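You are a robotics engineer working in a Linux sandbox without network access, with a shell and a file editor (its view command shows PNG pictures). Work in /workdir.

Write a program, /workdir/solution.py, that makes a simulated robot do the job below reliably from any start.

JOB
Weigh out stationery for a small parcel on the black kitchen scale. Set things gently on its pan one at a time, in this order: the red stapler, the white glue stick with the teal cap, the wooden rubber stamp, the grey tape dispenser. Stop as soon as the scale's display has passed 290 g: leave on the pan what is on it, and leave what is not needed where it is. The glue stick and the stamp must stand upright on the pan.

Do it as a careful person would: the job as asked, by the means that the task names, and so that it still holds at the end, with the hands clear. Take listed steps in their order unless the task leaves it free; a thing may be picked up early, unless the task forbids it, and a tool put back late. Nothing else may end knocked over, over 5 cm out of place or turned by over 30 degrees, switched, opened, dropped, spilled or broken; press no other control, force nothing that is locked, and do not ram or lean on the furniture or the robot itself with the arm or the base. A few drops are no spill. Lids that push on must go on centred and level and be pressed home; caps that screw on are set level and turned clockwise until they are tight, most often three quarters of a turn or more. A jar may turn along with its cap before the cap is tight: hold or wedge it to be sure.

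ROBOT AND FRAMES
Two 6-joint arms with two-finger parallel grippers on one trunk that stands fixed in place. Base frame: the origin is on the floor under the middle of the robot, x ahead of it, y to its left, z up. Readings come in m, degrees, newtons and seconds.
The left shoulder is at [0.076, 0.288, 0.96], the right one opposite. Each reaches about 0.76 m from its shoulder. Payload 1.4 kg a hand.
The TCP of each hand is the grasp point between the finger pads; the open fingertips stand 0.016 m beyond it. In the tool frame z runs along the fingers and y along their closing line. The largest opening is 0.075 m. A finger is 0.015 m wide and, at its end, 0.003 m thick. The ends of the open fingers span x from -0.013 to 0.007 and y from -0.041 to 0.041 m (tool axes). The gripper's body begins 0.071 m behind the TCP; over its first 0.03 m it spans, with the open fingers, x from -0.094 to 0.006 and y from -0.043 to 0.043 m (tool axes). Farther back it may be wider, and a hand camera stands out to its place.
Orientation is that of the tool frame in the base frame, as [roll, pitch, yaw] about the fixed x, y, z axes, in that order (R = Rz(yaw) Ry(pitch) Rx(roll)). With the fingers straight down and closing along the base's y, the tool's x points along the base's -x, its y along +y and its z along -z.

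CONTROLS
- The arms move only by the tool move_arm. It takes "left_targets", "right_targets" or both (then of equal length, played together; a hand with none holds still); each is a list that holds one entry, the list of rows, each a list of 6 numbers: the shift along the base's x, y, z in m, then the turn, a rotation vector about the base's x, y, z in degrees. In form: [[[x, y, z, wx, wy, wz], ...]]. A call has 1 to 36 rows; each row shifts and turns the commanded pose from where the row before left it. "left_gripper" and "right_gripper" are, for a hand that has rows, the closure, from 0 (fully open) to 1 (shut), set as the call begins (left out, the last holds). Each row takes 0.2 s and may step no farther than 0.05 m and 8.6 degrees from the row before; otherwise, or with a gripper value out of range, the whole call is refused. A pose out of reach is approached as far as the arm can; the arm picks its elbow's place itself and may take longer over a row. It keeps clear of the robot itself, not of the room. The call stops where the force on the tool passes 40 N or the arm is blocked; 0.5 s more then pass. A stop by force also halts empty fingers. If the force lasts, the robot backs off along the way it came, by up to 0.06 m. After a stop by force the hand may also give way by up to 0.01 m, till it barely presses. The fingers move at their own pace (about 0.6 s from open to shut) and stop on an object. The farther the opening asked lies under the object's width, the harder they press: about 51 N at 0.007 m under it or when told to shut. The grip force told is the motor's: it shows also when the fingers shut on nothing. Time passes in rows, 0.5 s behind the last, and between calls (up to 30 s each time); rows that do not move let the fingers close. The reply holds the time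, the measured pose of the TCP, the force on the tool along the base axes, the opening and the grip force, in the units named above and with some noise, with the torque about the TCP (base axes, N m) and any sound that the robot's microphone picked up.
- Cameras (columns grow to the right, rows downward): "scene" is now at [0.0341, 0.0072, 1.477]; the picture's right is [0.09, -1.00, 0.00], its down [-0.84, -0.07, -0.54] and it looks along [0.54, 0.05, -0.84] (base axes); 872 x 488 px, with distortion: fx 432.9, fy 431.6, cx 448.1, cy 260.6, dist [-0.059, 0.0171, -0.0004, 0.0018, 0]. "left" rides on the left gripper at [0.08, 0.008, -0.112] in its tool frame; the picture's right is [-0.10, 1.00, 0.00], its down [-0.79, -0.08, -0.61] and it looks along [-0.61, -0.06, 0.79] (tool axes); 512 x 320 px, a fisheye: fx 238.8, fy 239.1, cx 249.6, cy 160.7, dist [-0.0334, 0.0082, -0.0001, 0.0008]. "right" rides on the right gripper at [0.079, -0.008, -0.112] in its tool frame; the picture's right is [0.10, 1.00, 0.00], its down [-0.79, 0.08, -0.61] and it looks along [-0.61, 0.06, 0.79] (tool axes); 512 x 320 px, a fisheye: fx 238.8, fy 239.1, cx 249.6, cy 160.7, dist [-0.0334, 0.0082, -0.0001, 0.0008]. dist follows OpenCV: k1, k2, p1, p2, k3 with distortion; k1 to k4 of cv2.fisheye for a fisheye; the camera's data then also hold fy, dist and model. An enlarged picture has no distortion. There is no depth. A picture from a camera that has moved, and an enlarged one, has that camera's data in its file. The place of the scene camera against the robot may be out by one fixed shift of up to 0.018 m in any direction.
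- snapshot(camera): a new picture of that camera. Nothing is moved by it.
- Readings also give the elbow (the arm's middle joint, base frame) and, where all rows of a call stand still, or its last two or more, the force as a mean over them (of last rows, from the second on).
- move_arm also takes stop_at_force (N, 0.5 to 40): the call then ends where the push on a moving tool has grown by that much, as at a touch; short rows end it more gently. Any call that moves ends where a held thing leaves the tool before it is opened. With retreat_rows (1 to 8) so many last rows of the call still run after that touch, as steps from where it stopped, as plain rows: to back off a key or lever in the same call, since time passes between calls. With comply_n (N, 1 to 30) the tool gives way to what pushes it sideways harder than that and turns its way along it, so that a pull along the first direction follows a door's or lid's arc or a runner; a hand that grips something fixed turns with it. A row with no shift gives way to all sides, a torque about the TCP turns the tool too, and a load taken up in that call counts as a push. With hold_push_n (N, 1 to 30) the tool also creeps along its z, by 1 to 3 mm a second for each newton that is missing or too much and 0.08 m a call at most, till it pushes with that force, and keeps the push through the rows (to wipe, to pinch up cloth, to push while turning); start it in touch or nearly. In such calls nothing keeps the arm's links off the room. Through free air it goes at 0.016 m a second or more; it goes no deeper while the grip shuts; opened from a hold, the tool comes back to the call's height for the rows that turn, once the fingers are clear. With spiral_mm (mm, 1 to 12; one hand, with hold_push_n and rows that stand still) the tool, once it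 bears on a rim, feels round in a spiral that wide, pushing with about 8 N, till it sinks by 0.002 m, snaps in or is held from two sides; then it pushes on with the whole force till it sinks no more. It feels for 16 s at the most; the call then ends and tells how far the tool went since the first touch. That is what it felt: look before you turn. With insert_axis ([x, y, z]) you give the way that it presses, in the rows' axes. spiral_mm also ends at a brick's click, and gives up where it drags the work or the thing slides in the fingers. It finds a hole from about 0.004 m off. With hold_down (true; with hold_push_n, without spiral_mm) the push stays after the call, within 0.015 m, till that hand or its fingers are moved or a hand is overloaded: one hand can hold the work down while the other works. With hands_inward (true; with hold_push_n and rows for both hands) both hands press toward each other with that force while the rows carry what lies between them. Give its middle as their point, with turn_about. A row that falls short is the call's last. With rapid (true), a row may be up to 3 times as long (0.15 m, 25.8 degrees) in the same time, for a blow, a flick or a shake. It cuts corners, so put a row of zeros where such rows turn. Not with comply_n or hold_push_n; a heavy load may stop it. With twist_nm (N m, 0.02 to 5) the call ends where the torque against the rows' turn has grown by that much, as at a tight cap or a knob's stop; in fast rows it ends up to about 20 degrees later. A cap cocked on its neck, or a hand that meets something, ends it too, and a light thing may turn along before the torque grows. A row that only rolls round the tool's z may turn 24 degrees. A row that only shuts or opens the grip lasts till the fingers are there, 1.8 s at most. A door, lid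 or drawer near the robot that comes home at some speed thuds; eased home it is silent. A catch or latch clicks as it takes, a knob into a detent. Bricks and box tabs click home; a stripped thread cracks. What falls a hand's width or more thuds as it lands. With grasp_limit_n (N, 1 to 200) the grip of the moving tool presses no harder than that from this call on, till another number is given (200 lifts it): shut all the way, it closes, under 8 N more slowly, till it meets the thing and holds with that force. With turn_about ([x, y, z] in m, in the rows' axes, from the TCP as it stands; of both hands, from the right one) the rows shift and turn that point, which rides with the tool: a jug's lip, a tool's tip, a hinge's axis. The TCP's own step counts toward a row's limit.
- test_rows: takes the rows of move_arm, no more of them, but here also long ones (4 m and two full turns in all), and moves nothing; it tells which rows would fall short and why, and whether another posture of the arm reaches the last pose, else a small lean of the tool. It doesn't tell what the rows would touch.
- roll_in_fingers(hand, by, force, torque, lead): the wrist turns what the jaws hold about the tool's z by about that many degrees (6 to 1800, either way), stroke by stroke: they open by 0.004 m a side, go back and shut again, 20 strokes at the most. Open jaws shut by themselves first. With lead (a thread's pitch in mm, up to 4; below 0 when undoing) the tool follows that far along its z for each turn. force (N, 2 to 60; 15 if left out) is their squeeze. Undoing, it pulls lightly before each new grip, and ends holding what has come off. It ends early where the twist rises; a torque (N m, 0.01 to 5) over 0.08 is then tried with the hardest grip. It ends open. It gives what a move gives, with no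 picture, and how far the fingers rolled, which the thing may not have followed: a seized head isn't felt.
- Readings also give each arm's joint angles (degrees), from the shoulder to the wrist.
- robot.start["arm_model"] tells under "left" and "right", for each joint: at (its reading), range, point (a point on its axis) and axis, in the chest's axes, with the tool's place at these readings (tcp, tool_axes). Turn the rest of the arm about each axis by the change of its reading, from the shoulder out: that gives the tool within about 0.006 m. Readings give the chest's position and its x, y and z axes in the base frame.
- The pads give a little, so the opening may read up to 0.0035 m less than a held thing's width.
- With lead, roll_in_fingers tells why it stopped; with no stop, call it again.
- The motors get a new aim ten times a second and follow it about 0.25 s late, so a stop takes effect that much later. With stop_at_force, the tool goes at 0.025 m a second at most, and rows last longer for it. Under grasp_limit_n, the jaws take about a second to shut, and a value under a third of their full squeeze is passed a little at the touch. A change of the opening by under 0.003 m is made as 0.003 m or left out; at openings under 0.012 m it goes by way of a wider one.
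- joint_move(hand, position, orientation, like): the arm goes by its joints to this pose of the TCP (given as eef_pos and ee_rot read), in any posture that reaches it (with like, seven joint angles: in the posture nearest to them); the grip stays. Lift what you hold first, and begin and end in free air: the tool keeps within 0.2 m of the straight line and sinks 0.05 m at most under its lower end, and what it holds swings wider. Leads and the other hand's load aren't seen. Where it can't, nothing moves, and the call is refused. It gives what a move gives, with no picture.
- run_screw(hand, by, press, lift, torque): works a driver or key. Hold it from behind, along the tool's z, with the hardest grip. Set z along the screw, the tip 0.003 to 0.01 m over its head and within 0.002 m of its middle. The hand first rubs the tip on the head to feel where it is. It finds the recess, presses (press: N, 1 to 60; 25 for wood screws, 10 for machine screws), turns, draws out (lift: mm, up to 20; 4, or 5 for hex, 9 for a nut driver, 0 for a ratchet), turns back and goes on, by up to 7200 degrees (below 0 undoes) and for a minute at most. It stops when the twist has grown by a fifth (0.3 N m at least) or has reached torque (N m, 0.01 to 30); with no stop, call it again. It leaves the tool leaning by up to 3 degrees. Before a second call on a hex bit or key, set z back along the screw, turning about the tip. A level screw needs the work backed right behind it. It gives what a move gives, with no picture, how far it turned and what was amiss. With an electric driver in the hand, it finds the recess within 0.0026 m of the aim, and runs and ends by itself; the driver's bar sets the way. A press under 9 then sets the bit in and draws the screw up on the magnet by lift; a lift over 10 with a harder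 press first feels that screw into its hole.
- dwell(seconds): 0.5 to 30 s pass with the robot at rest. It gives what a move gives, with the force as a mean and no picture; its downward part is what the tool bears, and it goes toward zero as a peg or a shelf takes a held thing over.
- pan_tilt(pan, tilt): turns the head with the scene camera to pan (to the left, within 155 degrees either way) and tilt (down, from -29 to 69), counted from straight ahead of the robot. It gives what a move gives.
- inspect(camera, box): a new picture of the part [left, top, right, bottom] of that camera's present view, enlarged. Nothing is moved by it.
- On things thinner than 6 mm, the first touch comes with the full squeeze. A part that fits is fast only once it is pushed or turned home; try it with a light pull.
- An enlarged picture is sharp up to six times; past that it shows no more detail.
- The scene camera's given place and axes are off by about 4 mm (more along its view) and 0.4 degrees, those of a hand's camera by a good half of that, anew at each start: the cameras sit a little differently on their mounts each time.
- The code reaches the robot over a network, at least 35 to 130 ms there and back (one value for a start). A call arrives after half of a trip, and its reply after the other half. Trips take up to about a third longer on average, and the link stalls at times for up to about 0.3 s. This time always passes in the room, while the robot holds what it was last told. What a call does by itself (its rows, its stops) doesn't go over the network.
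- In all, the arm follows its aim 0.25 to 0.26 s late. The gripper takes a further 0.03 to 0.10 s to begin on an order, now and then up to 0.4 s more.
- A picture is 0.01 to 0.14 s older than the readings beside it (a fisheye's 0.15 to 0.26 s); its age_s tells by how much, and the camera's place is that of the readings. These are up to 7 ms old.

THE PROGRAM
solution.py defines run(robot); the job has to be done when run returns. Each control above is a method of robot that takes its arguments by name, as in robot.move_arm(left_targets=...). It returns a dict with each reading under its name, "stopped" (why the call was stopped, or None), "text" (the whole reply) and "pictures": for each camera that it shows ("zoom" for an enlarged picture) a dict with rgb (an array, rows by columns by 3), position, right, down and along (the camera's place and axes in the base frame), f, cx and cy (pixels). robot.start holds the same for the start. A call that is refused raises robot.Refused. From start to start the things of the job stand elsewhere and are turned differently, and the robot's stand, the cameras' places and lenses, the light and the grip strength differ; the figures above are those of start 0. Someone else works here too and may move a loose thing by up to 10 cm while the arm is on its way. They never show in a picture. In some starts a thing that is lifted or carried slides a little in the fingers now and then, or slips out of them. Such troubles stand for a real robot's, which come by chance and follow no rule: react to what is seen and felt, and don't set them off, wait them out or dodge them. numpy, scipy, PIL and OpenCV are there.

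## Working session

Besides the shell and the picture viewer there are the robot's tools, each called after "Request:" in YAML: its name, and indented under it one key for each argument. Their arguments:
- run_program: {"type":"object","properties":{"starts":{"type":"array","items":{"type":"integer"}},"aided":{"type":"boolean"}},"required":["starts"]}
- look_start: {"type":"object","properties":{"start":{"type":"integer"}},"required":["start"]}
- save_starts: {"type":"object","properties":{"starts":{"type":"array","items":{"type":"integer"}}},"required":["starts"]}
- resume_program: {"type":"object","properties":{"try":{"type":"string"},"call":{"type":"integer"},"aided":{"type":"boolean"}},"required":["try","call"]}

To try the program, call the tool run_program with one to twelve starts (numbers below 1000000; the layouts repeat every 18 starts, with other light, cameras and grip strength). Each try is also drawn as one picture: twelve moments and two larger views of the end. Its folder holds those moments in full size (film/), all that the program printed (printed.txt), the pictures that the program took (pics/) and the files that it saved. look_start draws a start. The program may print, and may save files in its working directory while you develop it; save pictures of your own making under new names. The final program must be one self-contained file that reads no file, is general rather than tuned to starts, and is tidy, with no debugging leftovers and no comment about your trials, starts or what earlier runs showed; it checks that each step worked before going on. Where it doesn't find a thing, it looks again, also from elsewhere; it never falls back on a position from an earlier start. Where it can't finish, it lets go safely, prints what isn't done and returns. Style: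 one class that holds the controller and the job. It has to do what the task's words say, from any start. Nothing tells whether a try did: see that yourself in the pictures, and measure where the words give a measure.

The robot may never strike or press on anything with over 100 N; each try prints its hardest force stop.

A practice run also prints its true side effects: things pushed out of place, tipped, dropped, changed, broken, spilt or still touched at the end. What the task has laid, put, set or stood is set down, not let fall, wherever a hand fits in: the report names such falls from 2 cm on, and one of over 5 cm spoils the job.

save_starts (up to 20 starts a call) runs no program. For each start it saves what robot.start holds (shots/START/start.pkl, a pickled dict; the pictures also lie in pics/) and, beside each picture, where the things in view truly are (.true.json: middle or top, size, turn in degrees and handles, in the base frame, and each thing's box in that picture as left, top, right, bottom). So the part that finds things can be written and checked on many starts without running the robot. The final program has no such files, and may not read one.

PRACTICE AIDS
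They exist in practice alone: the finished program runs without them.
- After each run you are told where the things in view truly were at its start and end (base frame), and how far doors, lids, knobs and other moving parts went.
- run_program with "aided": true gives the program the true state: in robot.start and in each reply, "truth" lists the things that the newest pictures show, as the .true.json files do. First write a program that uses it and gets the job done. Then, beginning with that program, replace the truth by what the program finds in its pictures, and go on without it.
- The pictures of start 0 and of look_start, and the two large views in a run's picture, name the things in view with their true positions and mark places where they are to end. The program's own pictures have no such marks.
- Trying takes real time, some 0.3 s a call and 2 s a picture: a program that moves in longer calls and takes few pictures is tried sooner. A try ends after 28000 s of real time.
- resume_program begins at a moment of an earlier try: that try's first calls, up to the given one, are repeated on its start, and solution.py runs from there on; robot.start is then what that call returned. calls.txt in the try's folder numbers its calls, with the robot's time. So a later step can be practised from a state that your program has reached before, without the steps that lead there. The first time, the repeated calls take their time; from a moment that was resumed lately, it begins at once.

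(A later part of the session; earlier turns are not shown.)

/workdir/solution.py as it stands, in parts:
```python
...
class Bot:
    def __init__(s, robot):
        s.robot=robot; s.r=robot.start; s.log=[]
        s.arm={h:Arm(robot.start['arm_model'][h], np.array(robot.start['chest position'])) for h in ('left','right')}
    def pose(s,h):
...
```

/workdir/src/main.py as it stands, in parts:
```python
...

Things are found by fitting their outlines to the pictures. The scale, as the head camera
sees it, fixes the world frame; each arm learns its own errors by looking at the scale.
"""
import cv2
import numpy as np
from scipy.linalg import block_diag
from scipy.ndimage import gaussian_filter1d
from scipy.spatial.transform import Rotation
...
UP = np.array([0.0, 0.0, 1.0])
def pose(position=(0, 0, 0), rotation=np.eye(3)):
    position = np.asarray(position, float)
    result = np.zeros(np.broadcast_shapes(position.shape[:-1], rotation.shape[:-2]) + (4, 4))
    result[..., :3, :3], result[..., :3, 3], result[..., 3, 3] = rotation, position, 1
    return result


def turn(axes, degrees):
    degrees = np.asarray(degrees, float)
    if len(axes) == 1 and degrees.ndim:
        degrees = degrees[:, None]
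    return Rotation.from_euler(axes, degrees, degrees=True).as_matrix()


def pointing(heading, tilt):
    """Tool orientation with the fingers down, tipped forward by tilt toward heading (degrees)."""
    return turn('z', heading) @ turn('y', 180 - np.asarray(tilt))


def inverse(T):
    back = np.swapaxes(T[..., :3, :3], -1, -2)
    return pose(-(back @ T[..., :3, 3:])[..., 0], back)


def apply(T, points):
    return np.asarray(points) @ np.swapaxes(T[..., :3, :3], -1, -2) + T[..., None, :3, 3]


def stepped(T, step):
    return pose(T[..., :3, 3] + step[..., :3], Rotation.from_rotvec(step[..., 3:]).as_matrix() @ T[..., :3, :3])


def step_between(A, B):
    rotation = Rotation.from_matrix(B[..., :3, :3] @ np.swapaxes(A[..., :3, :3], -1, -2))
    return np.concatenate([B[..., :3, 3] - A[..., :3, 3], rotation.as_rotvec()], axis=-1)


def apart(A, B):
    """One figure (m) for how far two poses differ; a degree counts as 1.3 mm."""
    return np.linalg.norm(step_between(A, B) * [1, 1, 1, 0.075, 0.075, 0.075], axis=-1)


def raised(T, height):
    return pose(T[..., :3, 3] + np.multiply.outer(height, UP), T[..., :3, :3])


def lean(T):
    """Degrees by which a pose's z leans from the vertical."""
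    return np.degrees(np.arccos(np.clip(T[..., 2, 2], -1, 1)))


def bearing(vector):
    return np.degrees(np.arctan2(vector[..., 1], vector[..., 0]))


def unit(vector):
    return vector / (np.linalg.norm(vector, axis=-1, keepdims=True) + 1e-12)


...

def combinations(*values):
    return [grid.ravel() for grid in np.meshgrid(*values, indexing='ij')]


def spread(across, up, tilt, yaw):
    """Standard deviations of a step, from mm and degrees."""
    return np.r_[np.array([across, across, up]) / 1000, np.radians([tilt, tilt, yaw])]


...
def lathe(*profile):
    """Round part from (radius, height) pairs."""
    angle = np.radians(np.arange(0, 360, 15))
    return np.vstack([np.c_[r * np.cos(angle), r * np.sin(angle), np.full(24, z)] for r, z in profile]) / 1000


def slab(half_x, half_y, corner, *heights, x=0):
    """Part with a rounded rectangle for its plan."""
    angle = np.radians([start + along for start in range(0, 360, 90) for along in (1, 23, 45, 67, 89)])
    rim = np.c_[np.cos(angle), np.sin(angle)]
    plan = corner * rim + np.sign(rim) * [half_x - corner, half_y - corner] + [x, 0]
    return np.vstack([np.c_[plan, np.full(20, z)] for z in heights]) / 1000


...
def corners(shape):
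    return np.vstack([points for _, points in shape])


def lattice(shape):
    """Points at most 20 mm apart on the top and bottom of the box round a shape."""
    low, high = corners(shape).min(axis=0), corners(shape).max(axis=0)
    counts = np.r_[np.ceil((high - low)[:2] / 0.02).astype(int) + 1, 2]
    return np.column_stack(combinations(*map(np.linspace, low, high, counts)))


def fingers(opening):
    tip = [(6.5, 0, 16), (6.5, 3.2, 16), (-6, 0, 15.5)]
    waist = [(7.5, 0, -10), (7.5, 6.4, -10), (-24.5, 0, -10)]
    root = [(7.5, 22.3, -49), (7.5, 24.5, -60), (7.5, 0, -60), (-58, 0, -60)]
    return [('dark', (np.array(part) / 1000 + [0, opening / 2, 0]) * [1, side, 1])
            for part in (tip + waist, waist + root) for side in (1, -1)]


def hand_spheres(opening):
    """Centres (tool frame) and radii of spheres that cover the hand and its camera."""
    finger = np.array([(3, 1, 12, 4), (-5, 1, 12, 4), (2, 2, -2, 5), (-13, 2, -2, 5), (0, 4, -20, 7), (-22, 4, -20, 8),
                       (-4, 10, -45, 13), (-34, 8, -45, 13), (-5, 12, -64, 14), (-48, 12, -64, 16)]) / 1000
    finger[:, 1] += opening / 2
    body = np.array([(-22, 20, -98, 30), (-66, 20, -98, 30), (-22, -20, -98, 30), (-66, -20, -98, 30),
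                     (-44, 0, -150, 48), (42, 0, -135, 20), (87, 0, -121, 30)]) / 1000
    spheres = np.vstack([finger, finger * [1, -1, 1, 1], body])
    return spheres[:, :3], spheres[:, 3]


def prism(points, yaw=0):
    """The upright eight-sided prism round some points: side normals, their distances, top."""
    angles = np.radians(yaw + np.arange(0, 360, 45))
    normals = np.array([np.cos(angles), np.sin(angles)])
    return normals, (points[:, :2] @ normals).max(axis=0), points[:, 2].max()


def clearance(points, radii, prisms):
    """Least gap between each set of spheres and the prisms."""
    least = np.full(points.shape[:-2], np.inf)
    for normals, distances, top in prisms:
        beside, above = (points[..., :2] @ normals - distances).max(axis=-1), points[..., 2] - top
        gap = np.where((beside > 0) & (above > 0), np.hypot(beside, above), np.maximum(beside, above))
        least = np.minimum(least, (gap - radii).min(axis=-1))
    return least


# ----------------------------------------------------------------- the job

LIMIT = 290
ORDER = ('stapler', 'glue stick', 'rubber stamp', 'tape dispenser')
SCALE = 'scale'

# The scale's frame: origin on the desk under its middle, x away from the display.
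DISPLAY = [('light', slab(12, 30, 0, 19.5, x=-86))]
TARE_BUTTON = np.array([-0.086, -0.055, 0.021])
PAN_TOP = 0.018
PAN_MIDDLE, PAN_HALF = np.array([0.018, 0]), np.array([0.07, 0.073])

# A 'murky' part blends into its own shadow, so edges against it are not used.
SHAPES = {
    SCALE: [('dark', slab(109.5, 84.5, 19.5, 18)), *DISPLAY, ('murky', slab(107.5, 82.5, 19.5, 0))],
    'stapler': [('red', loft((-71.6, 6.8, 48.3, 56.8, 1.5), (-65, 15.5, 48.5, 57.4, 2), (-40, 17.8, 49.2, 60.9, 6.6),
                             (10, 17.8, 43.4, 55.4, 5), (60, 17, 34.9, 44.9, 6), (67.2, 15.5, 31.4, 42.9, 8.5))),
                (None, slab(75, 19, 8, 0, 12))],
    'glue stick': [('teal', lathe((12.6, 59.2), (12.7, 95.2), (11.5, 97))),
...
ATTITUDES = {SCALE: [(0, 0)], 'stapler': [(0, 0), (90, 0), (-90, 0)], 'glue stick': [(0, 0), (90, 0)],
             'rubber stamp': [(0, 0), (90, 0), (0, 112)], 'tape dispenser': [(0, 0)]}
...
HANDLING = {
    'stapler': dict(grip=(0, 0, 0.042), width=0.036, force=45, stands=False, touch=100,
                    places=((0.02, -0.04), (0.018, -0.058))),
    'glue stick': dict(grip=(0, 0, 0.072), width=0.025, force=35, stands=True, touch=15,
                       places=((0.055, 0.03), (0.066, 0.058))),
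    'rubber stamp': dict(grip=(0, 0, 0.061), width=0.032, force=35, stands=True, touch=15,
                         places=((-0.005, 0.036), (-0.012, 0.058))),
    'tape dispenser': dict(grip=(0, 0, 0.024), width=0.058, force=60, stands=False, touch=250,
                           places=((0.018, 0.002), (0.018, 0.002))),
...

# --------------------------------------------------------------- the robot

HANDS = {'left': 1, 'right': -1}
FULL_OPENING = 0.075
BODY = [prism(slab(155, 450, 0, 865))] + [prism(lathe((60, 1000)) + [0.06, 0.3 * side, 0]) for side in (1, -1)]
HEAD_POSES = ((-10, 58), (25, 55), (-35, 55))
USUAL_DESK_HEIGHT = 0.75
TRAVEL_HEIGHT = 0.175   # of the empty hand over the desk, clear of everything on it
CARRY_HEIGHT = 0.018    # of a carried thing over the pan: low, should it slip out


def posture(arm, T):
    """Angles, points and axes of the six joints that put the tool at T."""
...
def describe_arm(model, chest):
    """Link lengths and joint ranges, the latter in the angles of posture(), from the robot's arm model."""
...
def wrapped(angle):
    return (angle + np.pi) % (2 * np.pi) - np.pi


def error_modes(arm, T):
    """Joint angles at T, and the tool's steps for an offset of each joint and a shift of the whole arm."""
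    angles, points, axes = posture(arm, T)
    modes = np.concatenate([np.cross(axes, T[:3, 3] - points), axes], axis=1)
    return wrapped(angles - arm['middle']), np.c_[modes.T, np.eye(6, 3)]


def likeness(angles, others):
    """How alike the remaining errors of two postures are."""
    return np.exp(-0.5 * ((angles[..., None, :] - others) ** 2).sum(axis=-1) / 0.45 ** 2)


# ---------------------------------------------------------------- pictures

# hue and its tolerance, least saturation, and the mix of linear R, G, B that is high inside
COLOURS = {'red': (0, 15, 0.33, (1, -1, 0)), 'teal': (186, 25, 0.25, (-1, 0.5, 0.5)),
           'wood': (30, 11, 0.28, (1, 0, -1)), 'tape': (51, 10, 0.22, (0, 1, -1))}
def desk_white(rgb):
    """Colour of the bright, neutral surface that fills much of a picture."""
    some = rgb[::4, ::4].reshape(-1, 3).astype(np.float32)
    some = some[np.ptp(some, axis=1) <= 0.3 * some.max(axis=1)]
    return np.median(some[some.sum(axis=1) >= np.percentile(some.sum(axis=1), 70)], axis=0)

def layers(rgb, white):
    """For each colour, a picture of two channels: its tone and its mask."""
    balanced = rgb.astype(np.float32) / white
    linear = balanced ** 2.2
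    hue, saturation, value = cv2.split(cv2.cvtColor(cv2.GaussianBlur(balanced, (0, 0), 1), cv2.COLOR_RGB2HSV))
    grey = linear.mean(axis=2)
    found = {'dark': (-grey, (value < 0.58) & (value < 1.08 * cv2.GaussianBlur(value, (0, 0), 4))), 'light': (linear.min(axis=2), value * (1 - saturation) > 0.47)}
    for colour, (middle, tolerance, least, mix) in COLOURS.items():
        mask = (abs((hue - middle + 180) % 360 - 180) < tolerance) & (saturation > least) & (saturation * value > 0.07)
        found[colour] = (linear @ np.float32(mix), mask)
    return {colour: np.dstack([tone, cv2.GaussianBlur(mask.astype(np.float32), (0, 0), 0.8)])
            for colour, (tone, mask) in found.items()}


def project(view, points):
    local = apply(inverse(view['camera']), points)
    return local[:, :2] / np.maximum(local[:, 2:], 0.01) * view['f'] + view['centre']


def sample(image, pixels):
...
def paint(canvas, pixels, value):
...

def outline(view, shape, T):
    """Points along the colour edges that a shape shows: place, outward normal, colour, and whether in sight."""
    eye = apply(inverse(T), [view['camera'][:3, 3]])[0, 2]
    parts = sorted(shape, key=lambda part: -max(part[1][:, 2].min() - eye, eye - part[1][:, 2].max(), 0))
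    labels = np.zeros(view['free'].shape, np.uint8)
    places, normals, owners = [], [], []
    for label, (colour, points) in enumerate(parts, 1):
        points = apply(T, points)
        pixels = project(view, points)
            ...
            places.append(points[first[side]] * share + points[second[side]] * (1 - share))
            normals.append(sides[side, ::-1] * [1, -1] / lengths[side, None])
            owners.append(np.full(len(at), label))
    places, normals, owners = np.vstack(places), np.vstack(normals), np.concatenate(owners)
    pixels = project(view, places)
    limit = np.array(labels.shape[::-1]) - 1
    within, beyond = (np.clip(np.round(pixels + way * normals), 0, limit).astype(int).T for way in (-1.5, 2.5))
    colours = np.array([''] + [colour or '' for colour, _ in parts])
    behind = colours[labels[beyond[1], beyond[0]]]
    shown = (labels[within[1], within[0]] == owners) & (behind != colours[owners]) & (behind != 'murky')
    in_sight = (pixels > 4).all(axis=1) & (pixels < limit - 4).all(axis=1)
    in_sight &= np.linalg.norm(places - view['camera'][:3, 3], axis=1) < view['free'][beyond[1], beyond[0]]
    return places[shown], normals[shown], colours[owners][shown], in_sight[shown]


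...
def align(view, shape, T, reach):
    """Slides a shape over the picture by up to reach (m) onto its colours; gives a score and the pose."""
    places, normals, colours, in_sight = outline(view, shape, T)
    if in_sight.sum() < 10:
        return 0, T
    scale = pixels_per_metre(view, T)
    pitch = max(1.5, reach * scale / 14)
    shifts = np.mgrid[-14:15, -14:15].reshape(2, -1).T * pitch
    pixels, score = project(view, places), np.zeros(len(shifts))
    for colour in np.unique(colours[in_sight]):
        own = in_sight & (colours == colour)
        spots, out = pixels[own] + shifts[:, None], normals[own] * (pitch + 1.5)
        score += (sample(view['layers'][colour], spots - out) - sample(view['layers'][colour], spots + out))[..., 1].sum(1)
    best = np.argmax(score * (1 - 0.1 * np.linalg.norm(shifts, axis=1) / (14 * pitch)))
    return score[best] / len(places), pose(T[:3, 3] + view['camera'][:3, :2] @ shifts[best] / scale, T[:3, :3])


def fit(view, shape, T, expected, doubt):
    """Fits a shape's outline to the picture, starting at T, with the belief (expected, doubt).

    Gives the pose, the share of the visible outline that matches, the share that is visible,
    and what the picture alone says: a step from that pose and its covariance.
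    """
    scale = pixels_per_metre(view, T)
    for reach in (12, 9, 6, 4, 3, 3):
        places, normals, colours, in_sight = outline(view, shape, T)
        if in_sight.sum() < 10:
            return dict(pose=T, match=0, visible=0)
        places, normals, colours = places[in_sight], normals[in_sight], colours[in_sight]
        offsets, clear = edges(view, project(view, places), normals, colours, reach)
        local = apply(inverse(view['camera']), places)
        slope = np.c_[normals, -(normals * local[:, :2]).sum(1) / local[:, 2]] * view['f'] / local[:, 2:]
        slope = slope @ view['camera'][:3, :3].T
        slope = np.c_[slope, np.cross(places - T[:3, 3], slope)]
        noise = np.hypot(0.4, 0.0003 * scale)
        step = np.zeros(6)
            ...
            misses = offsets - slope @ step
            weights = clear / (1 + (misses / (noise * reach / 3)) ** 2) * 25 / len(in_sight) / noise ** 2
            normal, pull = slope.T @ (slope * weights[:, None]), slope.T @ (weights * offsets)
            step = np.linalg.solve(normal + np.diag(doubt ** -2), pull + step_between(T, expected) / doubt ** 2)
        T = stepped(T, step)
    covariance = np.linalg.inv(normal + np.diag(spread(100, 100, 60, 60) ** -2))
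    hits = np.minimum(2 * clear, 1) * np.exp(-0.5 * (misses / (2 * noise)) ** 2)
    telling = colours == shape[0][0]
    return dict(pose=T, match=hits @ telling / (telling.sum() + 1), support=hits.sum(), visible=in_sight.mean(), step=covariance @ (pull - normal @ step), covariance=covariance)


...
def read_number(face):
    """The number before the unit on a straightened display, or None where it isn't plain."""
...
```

```bash
cd /workdir; cp src/main.py src/main_v0.py; python3 - <<'E'
s=open('src/main.py').read()

def rep(a,b):
    global s
    assert s.count(a)==1,(s.count(a),a)
    s=s.replace(a,b)

rep("from scipy.ndimage import gaussian_filter1d","from scipy.ndimage import gaussian_filter1d, maximum_filter1d")

rep('''def combinations(*values):''','''def rows_through(start, targets, pace):
    """Rows for move_arm that lead through the targets, each at most pace (m) long."""
    rows = []
    for step in step_between(np.concatenate([[start], targets[:-1]]), targets):
        shift, degrees = step[:3], np.degrees(step[3:])
        count = 1 + int(max(np.linalg.norm(shift), np.linalg.norm(degrees) / 200) / pace)
        rows += [(np.r_[shift, degrees] / count).tolist()] * count
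    return rows


def combinations(*values):''')

rep('''def lattice(shape):''','''def middle(shape):
    return (corners(shape).min(axis=0) + corners(shape).max(axis=0)) / 2


def resting(shape, T, floor):
    """T raised or lowered until the shape's lowest point is at the height floor."""
    return raised(T, floor - apply(T, corners(shape))[..., 2].min(axis=-1))


def lattice(shape):''')

rep('''def hand_spheres(opening):''','''PALM = slab(50, 43, 5, -101, -71, x=-44)
BALL = lathe((500, -850), (1000, 0), (500, 850))


def hand_spheres(opening):''')

rep('''        least = np.minimum(least, (gap - radii).min(axis=-1))
    return least
''','''        least = np.minimum(least, (gap - radii).min(axis=-1))
    return least


def lift_needed(points, radii, prisms):
    """How far each set of spheres has to rise to pass over the prisms that are in its way."""
    most = np.full(points.shape[:-2], -np.inf)
    for normals, distances, top in prisms:
        beside = (points[..., :2] @ normals - distances).max(axis=-1) - radii
        most = np.maximum(most, np.where(beside < SIDE_GAP, top + radii - points[..., 2], -np.inf).max(axis=-1))
    return most


def crowding(gap):
    """What a gap between the robot and its surroundings costs in a plan."""
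    return np.where(gap > 0.007, (np.maximum(0.025 - gap, 0) / 0.008) ** 2, np.inf)
''')

rep('''TRAVEL_HEIGHT = 0.175   # of the empty hand over the desk, clear of everything on it
CARRY_HEIGHT = 0.018    # of a carried thing over the pan: low, should it slip out
''','''WORK_AREA = np.array([(0.2, -0.62), (0.74, 0.5)])
TRAVEL_HEIGHT = 0.16    # of the empty hand over the desk, clear of everything on it
CARRY_HEIGHT = 0.016    # of a carried thing over what it passes: low, should it slip out
SIDE_GAP = 0.013        # between a carried thing and what it passes
LEAST_BEND = 18         # of the elbow, in degrees

# The arms' errors: an offset of each joint, a shift of the whole arm, and a rest that goes with the posture.
OFFSET_VARIANCE = np.r_[np.full(6, np.radians(3)), np.full(3, 0.01)] ** 2
REST_VARIANCE = spread(3, 3, 0.4, 0.4) ** 2
''')

rep('''    modes = np.concatenate([np.cross(axes, T[:3, 3] - points), axes], axis=1)
    return wrapped(angles - arm['middle']), np.c_[modes.T, np.eye(6, 3)]
''','''    modes = np.concatenate([np.cross(axes, T[..., None, :3, 3] - points), axes], axis=-1)
    shifts = np.broadcast_to(np.eye(3, 6), modes.shape[:-2] + (3, 6))
    return wrapped(angles - arm['middle']), np.concatenate([modes, shifts], axis=-2)
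''')

rep('''

# ---------------------------------------------------------------- pictures
''','''

def explain(sightings):
    """Fits an arm's errors to sightings, each (angles, modes, error, covariance), leaving out those that clash."""
    angles, modes, errors, covariances = map(np.array, zip(*sightings))
    modes = np.hstack(modes)
    precision = np.linalg.inv(modes.T * OFFSET_VARIANCE @ modes + block_diag(*covariances)
                              + np.kron(likeness(angles, angles), np.diag(REST_VARIANCE)))
    weights = (precision @ errors.ravel()).reshape(-1, 6)
    blocks = precision.reshape(len(weights), 6, -1, 6)
    surprises = [weight @ np.linalg.solve(blocks[k, :, k], weight) for k, weight in enumerate(weights)]
    if max(surprises) > 50 and len(sightings) > 1:
        return explain([sighting for k, sighting in enumerate(sightings) if k != np.argmax(surprises)])
    return dict(sightings=sightings, offsets=OFFSET_VARIANCE * (modes @ weights.ravel()), angles=angles,
                rests=REST_VARIANCE * weights)


# ---------------------------------------------------------------- pictures
''')

rep('''    found = {'dark': (-grey, (value < 0.58) & (value < 1.08 * cv2.GaussianBlur(value, (0, 0), 4))), 'light': (linear.min(axis=2), value * (1 - saturation) > 0.47)}
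    for colour, (middle, tolerance, least, mix) in COLOURS.items():
        mask = (abs((hue - middle + 180) % 360 - 180) < tolerance) & (saturation > least) & (saturation * value > 0.07)
''','''    found = {'dark': (-grey, (value < 0.58) & (value < 1.08 * cv2.GaussianBlur(value, (0, 0), 4))),
             'light': (linear.min(axis=2), value * (1 - saturation) > 0.47)}
    for colour, (usual, tolerance, least, mix) in COLOURS.items():
        mask = (abs((hue - usual + 180) % 360 - 180) < tolerance) & (saturation > least) & (saturation * value > 0.07)
''')

rep('''def project(view, points):''','''def camera_pose(picture):
    axes = np.transpose([picture['right'], picture['down'], picture['along']])
    return pose(picture['position'], Rotation.from_matrix(axes).as_matrix())


def box_round(lens, camera, points):
    """The box in a camera's own, distorted picture that holds some points."""
    local = apply(inverse(camera), points)
    off_axis = np.linalg.norm(local[:, :2], axis=1, keepdims=True)
    radius = np.minimum(np.arctan2(off_axis, local[:, 2:]), 1.1)
    if lens.get('model') != 'fisheye':
        radius = np.tan(radius)
    pixels = unit(local[:, :2]) * radius * (1 + lens['dist'][0] * radius ** 2) * lens['f'] + [lens['cx'], lens['cy']]
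    size = np.array(lens['rgb'].shape[1::-1])
    low = np.clip(pixels.min(axis=0), 0, size - 40)
    return np.r_[low, np.clip(pixels.max(axis=0), low + 39, size - 1)].astype(int).tolist()


def project(view, points):''')

rep('''def outline(view, shape, T):''','''def behind(view, parts):
    """The view with the distance, for each pixel, up to which none of these convex parts is in the way."""
    free = np.full(view['rgb'].shape[:2], 9, np.float32)
    distances = [np.linalg.norm(points - view['camera'][:3, 3], axis=1).min() for points in parts]
    for k in np.argsort(distances)[::-1]:
        paint(free, project(view, parts[k]), distances[k])
    return dict(view, free=cv2.erode(free, np.ones((5, 5))))


def colour_spots(view, shape, floor):
    """The likeliest places of a shape in the work area, going by patches of its colour."""
    colour, points = shape[0]
    cell = 0.005
    x, y = np.mgrid[tuple(slice(low - 0.1, high + 0.1, cell) for low, high in WORK_AREA.T)]
    grid = np.stack([x, y, np.full_like(x, floor + points[:, 2].mean() / 2)], axis=-1)
    pixels = project(view, grid.reshape(-1, 3)).reshape(*x.shape, 2)
    shown = ((pixels > 0) & (pixels < view['rgb'].shape[1::-1])).all(axis=-1)
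    mask = np.float32(sample(view['layers'][colour], pixels)[..., 1] * shown)
    size = 0.35 * np.median(np.ptp(points, axis=0)) / cell
    patches = cv2.GaussianBlur(mask, (0, 0), size) - cv2.GaussianBlur(mask, (0, 0), 2.5 * size)
    patches *= ((grid[..., :2] > WORK_AREA[0]) & (grid[..., :2] < WORK_AREA[1])).all(axis=-1)
    peaks = (patches > 0.08) & (patches == cv2.dilate(patches, np.ones((15, 15))))
    return grid[peaks][np.argsort(-patches[peaks])[:4]]


def outline(view, shape, T):''')
rep('''    behind = colours[labels[beyond[1], beyond[0]]]
    shown = (labels[within[1], within[0]] == owners) & (behind != colours[owners]) & (behind != 'murky')
''','''    ground = colours[labels[beyond[1], beyond[0]]]
    shown = (labels[within[1], within[0]] == owners) & (ground != colours[owners]) & (ground != 'murky')
''')
rep('''        score += (sample(view['layers'][colour], spots - out) - sample(view['layers'][colour], spots + out))[..., 1].sum(1)
''','''        layer = view['layers'][colour]
        score += (sample(layer, spots - out) - sample(layer, spots + out))[..., 1].sum(axis=1)
''')
rep('''    Gives the pose, the share of the visible outline that matches, the share that is visible,
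    and what the picture alone says: a step from that pose and its covariance.
''','''    Gives the pose, the share of the outline that is visible, the share and the amount of that
    which match, and what the picture alone says: a step from the pose and its covariance.
''')
rep("return dict(pose=T, match=0, visible=0)","return dict(pose=T, visible=0, match=0, support=0)")
rep('''    return dict(pose=T, match=hits @ telling / (telling.sum() + 1), support=hits.sum(), visible=in_sight.mean(), step=covariance @ (pull - normal @ step), covariance=covariance)
''','''    return dict(pose=T, visible=in_sight.mean(), match=hits @ telling / (telling.sum() + 1), support=hits.sum(),
                step=covariance @ (pull - normal @ step), covariance=covariance)


def follow(view, shape, T, doubt, reach):
    """Fits a shape that is believed to be at T, or within reach (m) of it."""
    fits = [fit(view, shape, start, T, doubt) for start in (T, align(view, shape, T, reach)[1])]
    return fit(view, shape, max(fits, key=lambda seen: seen['support'])['pose'], T, doubt)
''')
open('src/head.py','w').write(s[:s.index('#CLASS#')])
E
cat > src/cls.py <<'E'
class Weigher:
    """The robot's controller and the job. A step that doesn't work out raises RuntimeError."""

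    def __init__(self, robot):
        start = robot.start
        self.robot, self.reading, self.lenses = robot, dict(start), start['pictures']
        self.arms = {hand: describe_arm(start['arm_model'][hand], start['chest position']) for hand in HANDS}
        self.aims = {hand: self.read_pose(hand) for hand in HANDS}
        self.mounts = {hand: inverse(self.aims[hand]) @ camera_pose(self.lenses[hand]) for hand in HANDS}
        self.errors = dict.fromkeys(HANDS)
        self.head = camera_pose(self.lenses['scene'])
        self.desk = USUAL_DESK_HEIGHT
        self.poses = {}             # where each thing was last seen
        self.lost = set(SHAPES)     # things whose place isn't known just now
        self.begun = []             # things that belong on the pan
        self.held = None            # name of the thing in the fingers
        self.hold = None            # its pose in the tool frame
        self.hand = None            # the hand at work; the other one is parked

    # ------------------------------------------------------------- the job

    def run(self):
        trouble = None
        for _ in range(ROUNDS):
            try:
                self.clear_hands()
                self.survey()
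                name = self.next_thing()
                if name is None:
                    return
                self.calibrate()
                self.take(name)
                self.deliver()
            except (RuntimeError, self.robot.Refused) as error:
                trouble = error
                print(f'Starting over: {trouble}')
        self.give_up(trouble)

    def next_thing(self):
        """The thing to bring to the pan now, or None when there is nothing more to do."""
        for name in [SCALE] + self.begun:
            self.make_sure_of(name)
        amiss = [name for name in self.begun if not self.is_placed(name)]
        if amiss:
            return amiss[0]
        grams = self.weigh()
        print(f'The display reads {grams} g.')
        if grams > LIMIT:
            return None
        if len(self.begun) == len(ORDER):
            print(f'Not done: everything is on the pan, and the display has not passed {LIMIT} g.')
            return None
        self.begun.append(ORDER[len(self.begun)])
        return self.next_thing() if self.begun[-1] == ORDER[-1] else self.begun[-1]

    def slot(self, name):
        """A thing's place in the scale's frame; all move together when the last thing is needed."""
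        return np.array(HANDLING[name]['places'][self.begun == list(ORDER)])

    def is_placed(self, name):
        T = inverse(self.poses[SCALE]) @ self.poses[name]
        in_the_way = self.begun == list(ORDER) and name != ORDER[-1] and np.hypot(*T[:2, 3] - self.slot(name)) > 0.015
        return on_pan(name, T, 0.007) and (lean(T) < 10 or not HANDLING[name]['stands']) and not in_the_way

    def give_up(self, trouble):
        try:
            self.clear_hands()
        except (RuntimeError, self.robot.Refused) as error:
            print(f'The hands are not clear: {error}')
        left = [name for name in self.begun if name in self.lost or not self.is_placed(name)]
        print(f'Not done: the display was not seen to pass {LIMIT} g; not placed: {", ".join(left) or "-"}; {trouble}.')

    # ------------------------------------------------- taking and setting down

    def take(self, name):
        """Grips a thing, planning anew whenever it turns out to lie differently."""
        self.make_sure_of(name)
        for _ in range(4):
            hand, grasp = self.plan(name)
            if self.hand not in (None, hand):
                self.clear_hands()
            self.hand = hand
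            self.travel(hand, self.above(grasp))
            if self.close_in(hand, name, grasp):
                break
        else:
            raise RuntimeError(f'the {name} does not stay where it is seen')
        hold = inverse(self.tool(hand)) @ self.poses[name]
        self.move(hand, [], rest=6, grasp_limit_n=HANDLING[name]['force'], **{f'{hand}_gripper': 1.0})
        hold[1, 3] -= apply(hold, [grip_point(name, self.poses[name])])[0, 1]
        self.held, self.hold = name, hold
        self.check_grip(hand)

    def close_in(self, hand, name, grasp):
        """Brings the open fingers round a thing by sight; False if the plan no longer fits."""
        offset = inverse(self.poses[name]) @ grasp
        self.review(self.look('scene'), set(SHAPES) - {name})
        opening = self.widest_opening(hand, name, grasp)
        self.open(hand, opening)
        target = grasp
        for height in (0.05, 0, 0, 0):
            view = self.look(hand)
            self.spot(view, name)
            before, target = target, self.poses[name] @ offset
            if apart(target, grasp) > 0.02 or self.room(hand, target, opening, self.obstacles(name)) < 0.004:
                return False
            if apart(target, self.tool(hand)) < 0.003 and apart(target, before) < 0.003:
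                return True
            self.settle(hand, raised(target, height))
        return apart(target, self.tool(hand)) < 0.006

    def deliver(self):
        """Lifts the held thing, carries it by stages, looking at it after each, and sets it down."""
        hand, name, goal = self.hand, self.held, None
        self.settle(hand, raised(self.tool(hand), CARRY_HEIGHT), pace=0.01)
        for _ in range(16):
            self.look_round(hand)
            goal, route = self.plan_carrying(hand, name, goal)
            step = step_between(self.poses[name], goal)
            if np.hypot(*step[:2]) > 0.006 or np.linalg.norm(step[3:]) > np.radians(4):
                self.move(hand, route[:STAGE if len(route) > 1.5 * STAGE else None], pace=0.012)
            elif step[2] < -1.5 * CARRY_HEIGHT:
                self.settle(hand, raised(goal, 0.01) @ inverse(self.hold), pace=0.008)
            else:
                self.lower(hand, goal)
                self.check_hold(self.look(hand), hand)
                if np.linalg.norm(step_between(self.poses[name], goal)[3:5]) < np.radians(6):
                    return self.release(hand)
                self.settle(hand, raised(self.tool(hand), CARRY_HEIGHT), pace=0.008)
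        raise RuntimeError(f'the {name} does not get to its place')

    def lower(self, hand, goal):
        """Creeps down onto the goal until the display shows the touch, or the arm stays behind."""
        empty = self.read_display('scene')
        target = goal @ inverse(self.hold)
        self.settle(hand, raised(target, 0.005), pace=0.005, tries=1)
        heights = []
        for _ in range(20):
            heights.append(self.tool(hand)[2, 3] - target[2, 3])
            grams = None if empty is None else self.read_display('scene')
            if grams is not None and grams > empty + HANDLING[self.held]['touch']:
                return
            if len(heights) > 3 and heights[-4] - heights[-1] < 0.0015:
                return
            self.move(hand, [raised(target, heights[-1] - 0.002)], rest=0)
        raise RuntimeError(f'the {self.held} does not land')

    def release(self, hand):
        name, self.held = self.held, None
        self.open(hand, self.widest_opening(hand, name, self.tool(hand)))
        self.lost.add(name)

    def check_grip(self, hand):
        name, width = self.held, self.reading[f'{hand}_grip_width']
        if width < 0.7 * HANDLING[name]['width'] or 'left the tool' in (self.reading['stopped'] or ''):
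            self.held = None
            self.lost.add(name)
            raise RuntimeError(f'the {name} is not in the fingers')
        self.poses[name] = self.tool(hand) @ self.hold

    def clear_hands(self):
        """Sets down whatever is held where it is, lets go, and parks."""
        if self.held:
            floor = self.floor_under(self.held, self.poses[self.held])
            drop = resting(SHAPES[self.held], self.poses[self.held], floor)[2, 3] - self.poses[self.held][2, 3]
            self.move(self.hand, [raised(self.tool(self.hand), drop - 0.004)], pace=0.004, stop_at_force=8)
            self.release(self.hand)
        for hand, side in HANDS.items():
            parked = pose((0.2, 0.39 * side, 1), pointing(0, 0))
            if apart(self.tool(hand), parked) > 0.03:
                if self.reading[f'{hand}_grip_width'] < 0.02 or self.reading[f'{hand}_grip_force'] > 3:
                    self.open(hand, 0.06)
                self.travel(hand, parked)
        self.hand = None

    # ------------------------------------------------------------- planning

    def plan(self, name):
        """The hand and the grasp with which to bring a thing to the pan, or else to a handier place."""
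        T, obstacles = self.poses[name], self.obstacles(name)
        own = [prism(apply(T, points), bearing(T[:3, 0])) for _, points in SHAPES[name]]
        grasps, awkwardness = grasps_of(name, T)
        options = []
        for hand in HANDS:
            costs = awkwardness + self.pose_costs(hand, name, grasps, obstacles)
            costs[self.room(hand, grasps, FULL_OPENING, own) < 0.001] = np.inf
            tilts = np.round(np.degrees(step_between(inverse(T) @ grasps[0], inverse(T) @ grasps)[:, 0]))
            options += [(cost, hand, grasp) for cost, grasp in zip(costs, grasps) if cost < np.inf]
        options.sort(key=lambda option: option[0])
        for goals, goal_costs in self.goals(name):
            best, tried = (np.inf, None, None), []
            for cost, hand, grasp in options:
                if cost + goal_costs.min() >= best[0]:
                    break
                kind = (hand, round(grasp[2, 0], 1), round(grasp[2, 2], 1))
                if tried.count(kind) < 2:
                    tried.append(kind)
                    more, _, route = self.placing(hand, name, inverse(grasp) @ T, goals, goal_costs, best[0] - cost)
                    if cost + more < best[0] and self.in_reach(hand, [self.above(grasp), grasp, *route[::3], route[-1]]):
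                        best = cost + more, hand, grasp
            if best[1]:
                return best[1:]
        raise RuntimeError(f'no way to move the {name}')

    def plan_carrying(self, hand, name, goal):
        """The goal of the held thing and the tool's route to it; an earlier goal is kept while it can be."""
        kept = [] if goal is None else [(goal[None], np.zeros(1))]
        for goals, costs in chain(kept, self.goals(name)):
            cost, goal, route = self.placing(hand, name, self.hold, goals, costs)
            if cost < np.inf:
                return goal, route
        raise RuntimeError(f'no place for the {name}')

    def goals(self, name):
        """Poses to set a thing down in, with their costs: on the pan first, then on the desk."""
        T, scale, stands = self.poses[name], self.poses[SCALE], HANDLING[name]['stands']
        as_it_lies = turn('z', -bearing(T[:3, 2 if stands and lean(T) > 45 else 0])) @ T[:3, :3]
        proper = np.eye(3) if stands or lean(T) < 45 else as_it_lies
        x, y, yaw = combinations(*np.linspace(-0.06, 0.06, 13) + PAN_MIDDLE[:, None], np.arange(0, 360, 10))
        goals = resting(SHAPES[name], pose(np.c_[x, y, 0 * x], turn('z', yaw) @ proper), PAN_TOP)
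        costs = np.hypot(*(np.c_[x, y] - self.slot(name)).T) / 0.012
        costs += abs(np.sin(np.radians(yaw))) * np.ptp(corners(SHAPES[name]), axis=0)[:2] @ [40, -40]
        fitting = on_pan(name, goals, 0)
        yield scale @ goals[fitting], costs[fitting]
        x, y, yaw = combinations(np.arange(0.3, 0.56, 0.025), np.arange(-0.35, 0.36, 0.025), np.arange(0, 360, 30))
        for attitude in (proper, as_it_lies)[:1 + (stands and lean(T) > 45)]:
            goals = resting(SHAPES[name], pose(np.c_[x, y, 0 * x], turn('z', yaw) @ attitude), self.desk)
            costs = np.hypot(x - 0.33, y - scale[1, 3]) / 0.02
            yield goals, costs

    def placing(self, hand, name, hold, goals, costs, limit=np.inf):
        """The cheapest of the goals for a thing held so: the cost, the goal and the tool's route."""
        start, obstacles = self.poses[name], self.obstacles(name)
        costs = costs + np.linalg.norm(step_between(start, goals)[:, 3:], axis=1) / 1.5
        worth = np.flatnonzero(costs < limit)
        costs[worth] += self.pose_costs(hand, name, goals[worth] @ inverse(hold), obstacles)
        worth = np.flatnonzero(costs < limit)
        beside = [(normals, distances, top - 0.03 * (top < goals[0, 2, 3] + 0.005)) for normals, distances, top in obstacles]
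        costs[worth] += crowding(clearance(apply(goals[worth], lattice(SHAPES[name])), 0, beside) + 0.004)
        costs[worth] += 2 * self.hides_display(hand, goals[worth] @ inverse(hold))
        best = np.inf, None, None
        for k in np.argsort(costs)[:8]:
            if costs[k] < min(limit, best[0]):
                cost, route = self.route(hand, name, hold, goals[k], obstacles)
                if costs[k] + cost < best[0]:
                    best = costs[k] + cost, goals[k], route
        return best

    def route(self, hand, name, hold, goal, obstacles):
        """The best way to carry a thing to over its goal: the cost and the tool's poses."""
        step = step_between(self.poses[name], goal)
        length = np.hypot(*step[:2])
        share = np.linspace(0, 1, 3 + int(max(length, np.linalg.norm(step[3:]) * 0.12) / 0.012))[:, None]
        bulges = np.array([0, 0.15, -0.15, 0.3, -0.3, 0.5, -0.5])
        aside = bulges[:, None, None] * 4 * share * (1 - share) * np.r_[np.cross(UP, step[:3]), 0, 0, 0]
        ways = stepped(self.poses[name], (share * step + aside).reshape(-1, 6))
        ways = resting(SHAPES[name], ways, self.desk)
        lifts = np.maximum(lift_needed(apply(ways, lattice(SHAPES[name])), 0, obstacles) + CARRY_HEIGHT,
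                           lift_needed(*self.spheres(hand, ways @ inverse(hold), HANDLING[name]['width']), obstacles)
                           + CARRY_HEIGHT)
        lifts = maximum_filter1d(lifts.reshape(len(bulges), -1), 3)
        tools = raised(ways @ inverse(hold), lifts.ravel())
        strains = self.strain(hand, tools, 2).reshape(lifts.shape)
        costs = np.maximum(lifts.max(axis=1) - 0.04, 0) / 0.008 + 0.3 * strains.mean(axis=1) + 15 * length * bulges ** 2
        return costs.min(), tools.reshape(*lifts.shape, 4, 4)[np.argmin(costs)]

    def pose_costs(self, hand, name, tools, obstacles):
        """What it costs to come straight down into these tool poses, the fingers just clear of the thing."""
        if len(tools) == 0:
            return np.zeros(0)
        costs = self.strain(hand, tools, 5) + 0.3 * self.strain(hand, self.above(tools), 1)
        fine = costs < np.inf
        if fine.any():
            opening = min(HANDLING[name]['width'] + 0.02, FULL_OPENING)
            costs[fine] += crowding(self.room(hand, tools[fine], opening, obstacles))
        return costs

    def strain(self, hand, tools, least):
        """How awkward tool poses are for an arm; infinite with fewer than least degrees to spare."""
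        arm = self.arms[hand]
        angles = posture(arm, self.as_read(hand, tools))[0]
        spare = np.degrees((arm['play'] - abs(wrapped(angles - arm['middle']))).min(axis=-1))
        spare = np.minimum(spare, np.degrees(angles[..., 2]) - LEAST_BEND)
        return np.where(spare > least, (np.maximum(25 - spare, 0) / 10) ** 2, np.inf)

    def spheres(self, hand, tools, opening):
        """Centres and radii of spheres that cover the hand and the outer part of its arm."""
        centres, radii = hand_spheres(opening)
        joints = posture(self.arms[hand], tools)[1][..., 1:4, :]
        shares = np.array([(0.3, 0.7, 0)] + [(0, 1 - along, along) for along in np.linspace(0, 1, 5)])
        return np.concatenate([apply(tools, centres), shares @ joints], axis=-2), np.r_[radii, np.full(6, 0.048)]

    def obstacles(self, name):
        """Prisms round the robot's body and all things but one. Flat tops count a little low: fingers may come near."""
        desk = prism(lathe((2000, 0)) + (self.desk - 0.005) * UP)
        things = [prism(apply(T, corners(SHAPES[other])) - 0.005 * (other == SCALE) * UP, bearing(T[:3, 0]))
                  for other, T in self.poses.items() if other != name]
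        return [desk] + things + BODY

    def room(self, hand, tools, opening, obstacles):
        return clearance(*self.spheres(hand, tools, opening), obstacles)

    def hides_display(self, hand, tools):
        centres, radii = self.spheres(hand, tools, 0.04)
        display = apply(self.poses[SCALE], [middle(DISPLAY)])[0]
        off_line = np.linalg.norm(np.cross(centres - display, unit(self.head[:3, 3] - display)), axis=-1)
        return (off_line < radii + 0.025).any(axis=-1)

    def widest_opening(self, hand, name, tool):
        openings = np.minimum(HANDLING[name]['width'] + np.array([0.05, 0.035, 0.025, 0.016]), FULL_OPENING)
        gaps = [min(self.room(hand, tool, opening, self.obstacles(name)), 0.012) for opening in openings]
        return openings[np.argmax(np.round(gaps, 3))]

    def above(self, tools):
        """Tool poses moved up or down to where the hand passes over everything."""
        centres, radii = hand_spheres(FULL_OPENING)
        return raised(tools, self.desk + TRAVEL_HEIGHT - (apply(tools, centres)[..., 2] - radii).min(axis=-1))

    def in_reach(self, hand, waypoints):
        waypoints = np.array(waypoints)[np.linspace(0, len(waypoints) - 1, min(len(waypoints), 30)).astype(int)]
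        rows = rows_through(self.aims[hand], self.as_read(hand, waypoints), 9)
        return 'fall short' not in self.robot.test_rows(**{f'{hand}_targets': [rows]})['text']

    # --------------------------------------------------------------- seeing

    def look(self, camera, around=None):
        """An enlarged picture round some points, or else of all that matters to that camera."""
        lens = self.lenses[camera]
        place = self.head if camera == 'scene' else self.tool(camera) @ self.mounts[camera]
        if around is not None:
            box = box_round(lens, place, around)
        elif camera == 'scene':
            box = box_round(lens, place, np.column_stack(combinations(*WORK_AREA.T, [self.desk, self.desk + 0.1])))
        else:
            box = (np.tile(lens['rgb'].shape[1::-1], 2) * [0.2, 0, 0.78, 0.72]).astype(int).tolist()
        picture = self.robot.inspect(camera=camera, box=box)['pictures']['zoom']
        if camera == 'scene':
            place = camera_pose(picture)
            robot = [centre + radius * BALL for hand in HANDS
                     for centre, radius in zip(*self.spheres(hand, self.tool(hand), self.reading[f'{hand}_grip_width']))]
        else:
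            parts = [points for _, points in fingers(self.reading[f'{camera}_grip_width'])] + [PALM]
            robot = [apply(self.tool(camera), points) for points in parts]
        return dict(name=camera, camera=place, f=picture['f'], centre=np.array([picture['cx'], picture['cy']]),
                    rgb=picture['rgb'], layers=layers(picture['rgb'], desk_white(picture['rgb'])), robot=robot)

    def sight_of(self, view, name):
        """The view, marked with what may hide a thing."""
        others = [apply(T, points) for other, T in self.poses.items() if other not in {name, SCALE} | self.lost
                  for _, points in SHAPES[other]]
        return behind(view, view['robot'] + others)

    def turn_head(self, pan, tilt):
        self.robot.pan_tilt(pan=pan, tilt=tilt)
        self.head = camera_pose(self.robot.snapshot(camera='scene')['pictures']['scene'])

    def survey(self):
        if SCALE in self.lost:
            self.turn_head(*HEAD_POSES[0])
        self.review(self.look('scene'), SHAPES)

    def review(self, view, names):
        """Checks that things are where they were, and looks for those that aren't."""
        for name in SHAPES:
            if name in names and name not in self.lost:
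                seen = follow(self.sight_of(view, name), SHAPES[name], self.poses[name], spread(6, 2, 0.7, 3), 0.01)
                if seen['visible'] > 0.4 and (seen['match'] < 0.4 or apart(seen['pose'], self.poses[name]) > 0.009):
                    self.lost.add(name)
            if name in names and name in self.lost and (name == SCALE or SCALE in self.poses):
                self.find(view, name)

    def find(self, view, name):
        """Looks closely at each patch of a thing's colour until one turns out to be the thing."""
        size = np.ptp(corners(SHAPES[name]), axis=0).max()
        for spot in colour_spots(view, SHAPES[name], self.desk):
            close = self.look('scene', spot + (0.6 * size + 0.06) * BALL) if view['name'] == 'scene' else view
            seen = self.recognise(self.sight_of(close, name), name, spot)
            if seen['match'] > 0.5 and seen['visible'] > 0.5:
                self.poses[name] = seen['pose']
                self.lost.discard(name)
                if name == SCALE:
                    self.poses[name] = pose(seen['pose'][:3, 3], turn('z', bearing(seen['pose'][:3, 0])))
                    self.desk = seen['pose'][2, 3]
                return

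    def recognise(self, view, name, spot):
        """The best fit of a thing, lying in any way, whose colour shows at spot."""
        shape, fits = SHAPES[name], []
        reach = 0.5 * np.ptp(shape[0][1], axis=0).max() + 0.015
        doubt = spread(15, 2 if SCALE in self.poses else 30, 0.7, 10)
        for attitude in ATTITUDES[name]:
            rotations = turn('z', np.arange(0, 360, 10)) @ turn('xy', attitude)
            guesses = [align(view, shape, self.seated(view, name, pose(spot - R @ middle(shape[:1]), R)), reach)
                       for R in rotations]
            for _, T in sorted(guesses, key=lambda guess: -guess[0])[:4]:
                fits.append(follow(view, shape, self.seated(view, name, T), doubt, 0.01))
        best = max(fits, key=lambda seen: seen['support'] * seen['match'])
        if best['match'] < 0.6 and name != SCALE:
            askew = follow(view, shape, best['pose'], spread(10, 6, 10, 10), 0.01)
            return askew if askew['match'] > 0.65 else best
        return best

    def seated(self, view, name, T):
        """T slid along the line of sight until the thing rests on the scale or the desk."""
        ray = apply(T, [middle(SHAPES[name][:1])])[0] - view['camera'][:3, 3]
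        for floor in (self.desk + PAN_TOP, self.desk):
            slid = pose(T[:3, 3] + ray / ray[2] * (resting(SHAPES[name], T, floor) - T)[2, 3], T[:3, :3])
            if self.floor_under(name, slid) == floor:
                break
        return slid

    def floor_under(self, name, T):
        if name == SCALE:
            return self.desk
        local = apply(inverse(self.poses[SCALE]) @ T, [middle(SHAPES[name])])[0]
        return self.desk + PAN_TOP * (abs(local[:2]) < corners(SHAPES[SCALE])[:, :2].max(axis=0)).all()

    def make_sure_of(self, name):
        """Looks for a lost thing with the head turned other ways, and then with the hands."""
        if name not in self.lost:
            return
        self.clear_hands()
        for head in (*HEAD_POSES[1:], HEAD_POSES[0]):
            if name in self.lost or head == HEAD_POSES[0]:
                self.turn_head(*head)
                self.review(self.look('scene'), self.lost | {name})
        if name in self.lost and name != SCALE:
            self.calibrate()
            for hand, side in HANDS.items():
                for x, y in ((0.33, 0.3), (0.52, 0.3), (0.52, 0.08), (0.33, 0.08)):
                    if name in self.lost:
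                        self.travel(hand, pose((x, y * side, self.desk + 0.24), pointing(0, 30)))
                        self.find(self.look(hand), name)
                self.clear_hands()
        if name in self.lost:
            raise RuntimeError(f'the {name} is nowhere to be seen')

    def spot(self, view, name):
        """Takes a thing's pose from a hand's picture."""
        seen = follow(self.sight_of(view, name), SHAPES[name], self.poses[name], spread(8, 4, 1, 4), 0.02)
        if seen['match'] > 0.45:
            self.poses[name] = seen['pose']
            return
        self.lost.add(name)
        self.find(view, name)
        if name in self.lost:
            raise RuntimeError(f'the {name} is not where it was')

    def look_round(self, hand):
        """While carrying: checks the other things, the arm's errors and the hold."""
        self.review(self.look('scene'), set(SHAPES) - {self.held})
        view = self.look(hand)
        self.check_hold(view, hand)
        self.sight_scale(view, hand, self.read_pose(hand), spread(6, 6, 1.5, 1.5), 0.015)
        self.poses[self.held] = self.tool(hand) @ self.hold

    def check_hold(self, view, hand):
        """Measures how the held thing sits in the fingers; it may have slid or swung between the pads."""
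        name, tool = self.held, self.tool(hand)
        view = dict(self.sight_of(view, name), camera=self.mounts[hand])
        grip = apply(self.hold, [grip_point(name, self.poses[name])])[0]
        shape = [(colour, points - apply(inverse(self.hold), [grip])[0]) for colour, points in SHAPES[name]]
        expected, swing = pose(grip, self.hold[:3, :3]), HANDLING[name]['swing']
        seen = follow(view, shape, expected, np.r_[0.003, 0.001, 0.003, np.radians([swing, 3, swing])], 0.008)
        if seen['match'] < 0.6:
            starts = [pose(grip, turn('y', angle) @ self.hold[:3, :3]) for angle in (-40, -25, -12, 0, 12, 25, 40)]
            doubt = np.r_[0.008, 0.002, 0.008, np.radians([3 * swing, 10, 3 * swing])]
            other = max((follow(view, shape, T, doubt, 0.02) for T in starts), key=lambda fitted: fitted['support'])
            seen = other if other['support'] > 1.2 * seen['support'] else seen
        if seen['match'] > 0.35:
            self.hold = seen['pose'] @ inverse(expected) @ self.hold
        self.poses[name] = tool @ self.hold

    def read_display(self, camera):
        """The grams that the display shows, or None if it can't be read from here."""
        scale = self.poses[SCALE]
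        view = behind(self.look(camera, apply(scale, middle(DISPLAY) + 0.07 * BALL * [0.8, 1, 0])), [])
        seen = follow(view, DISPLAY, scale, spread(5, 10, 0.5, 1), 0.02)
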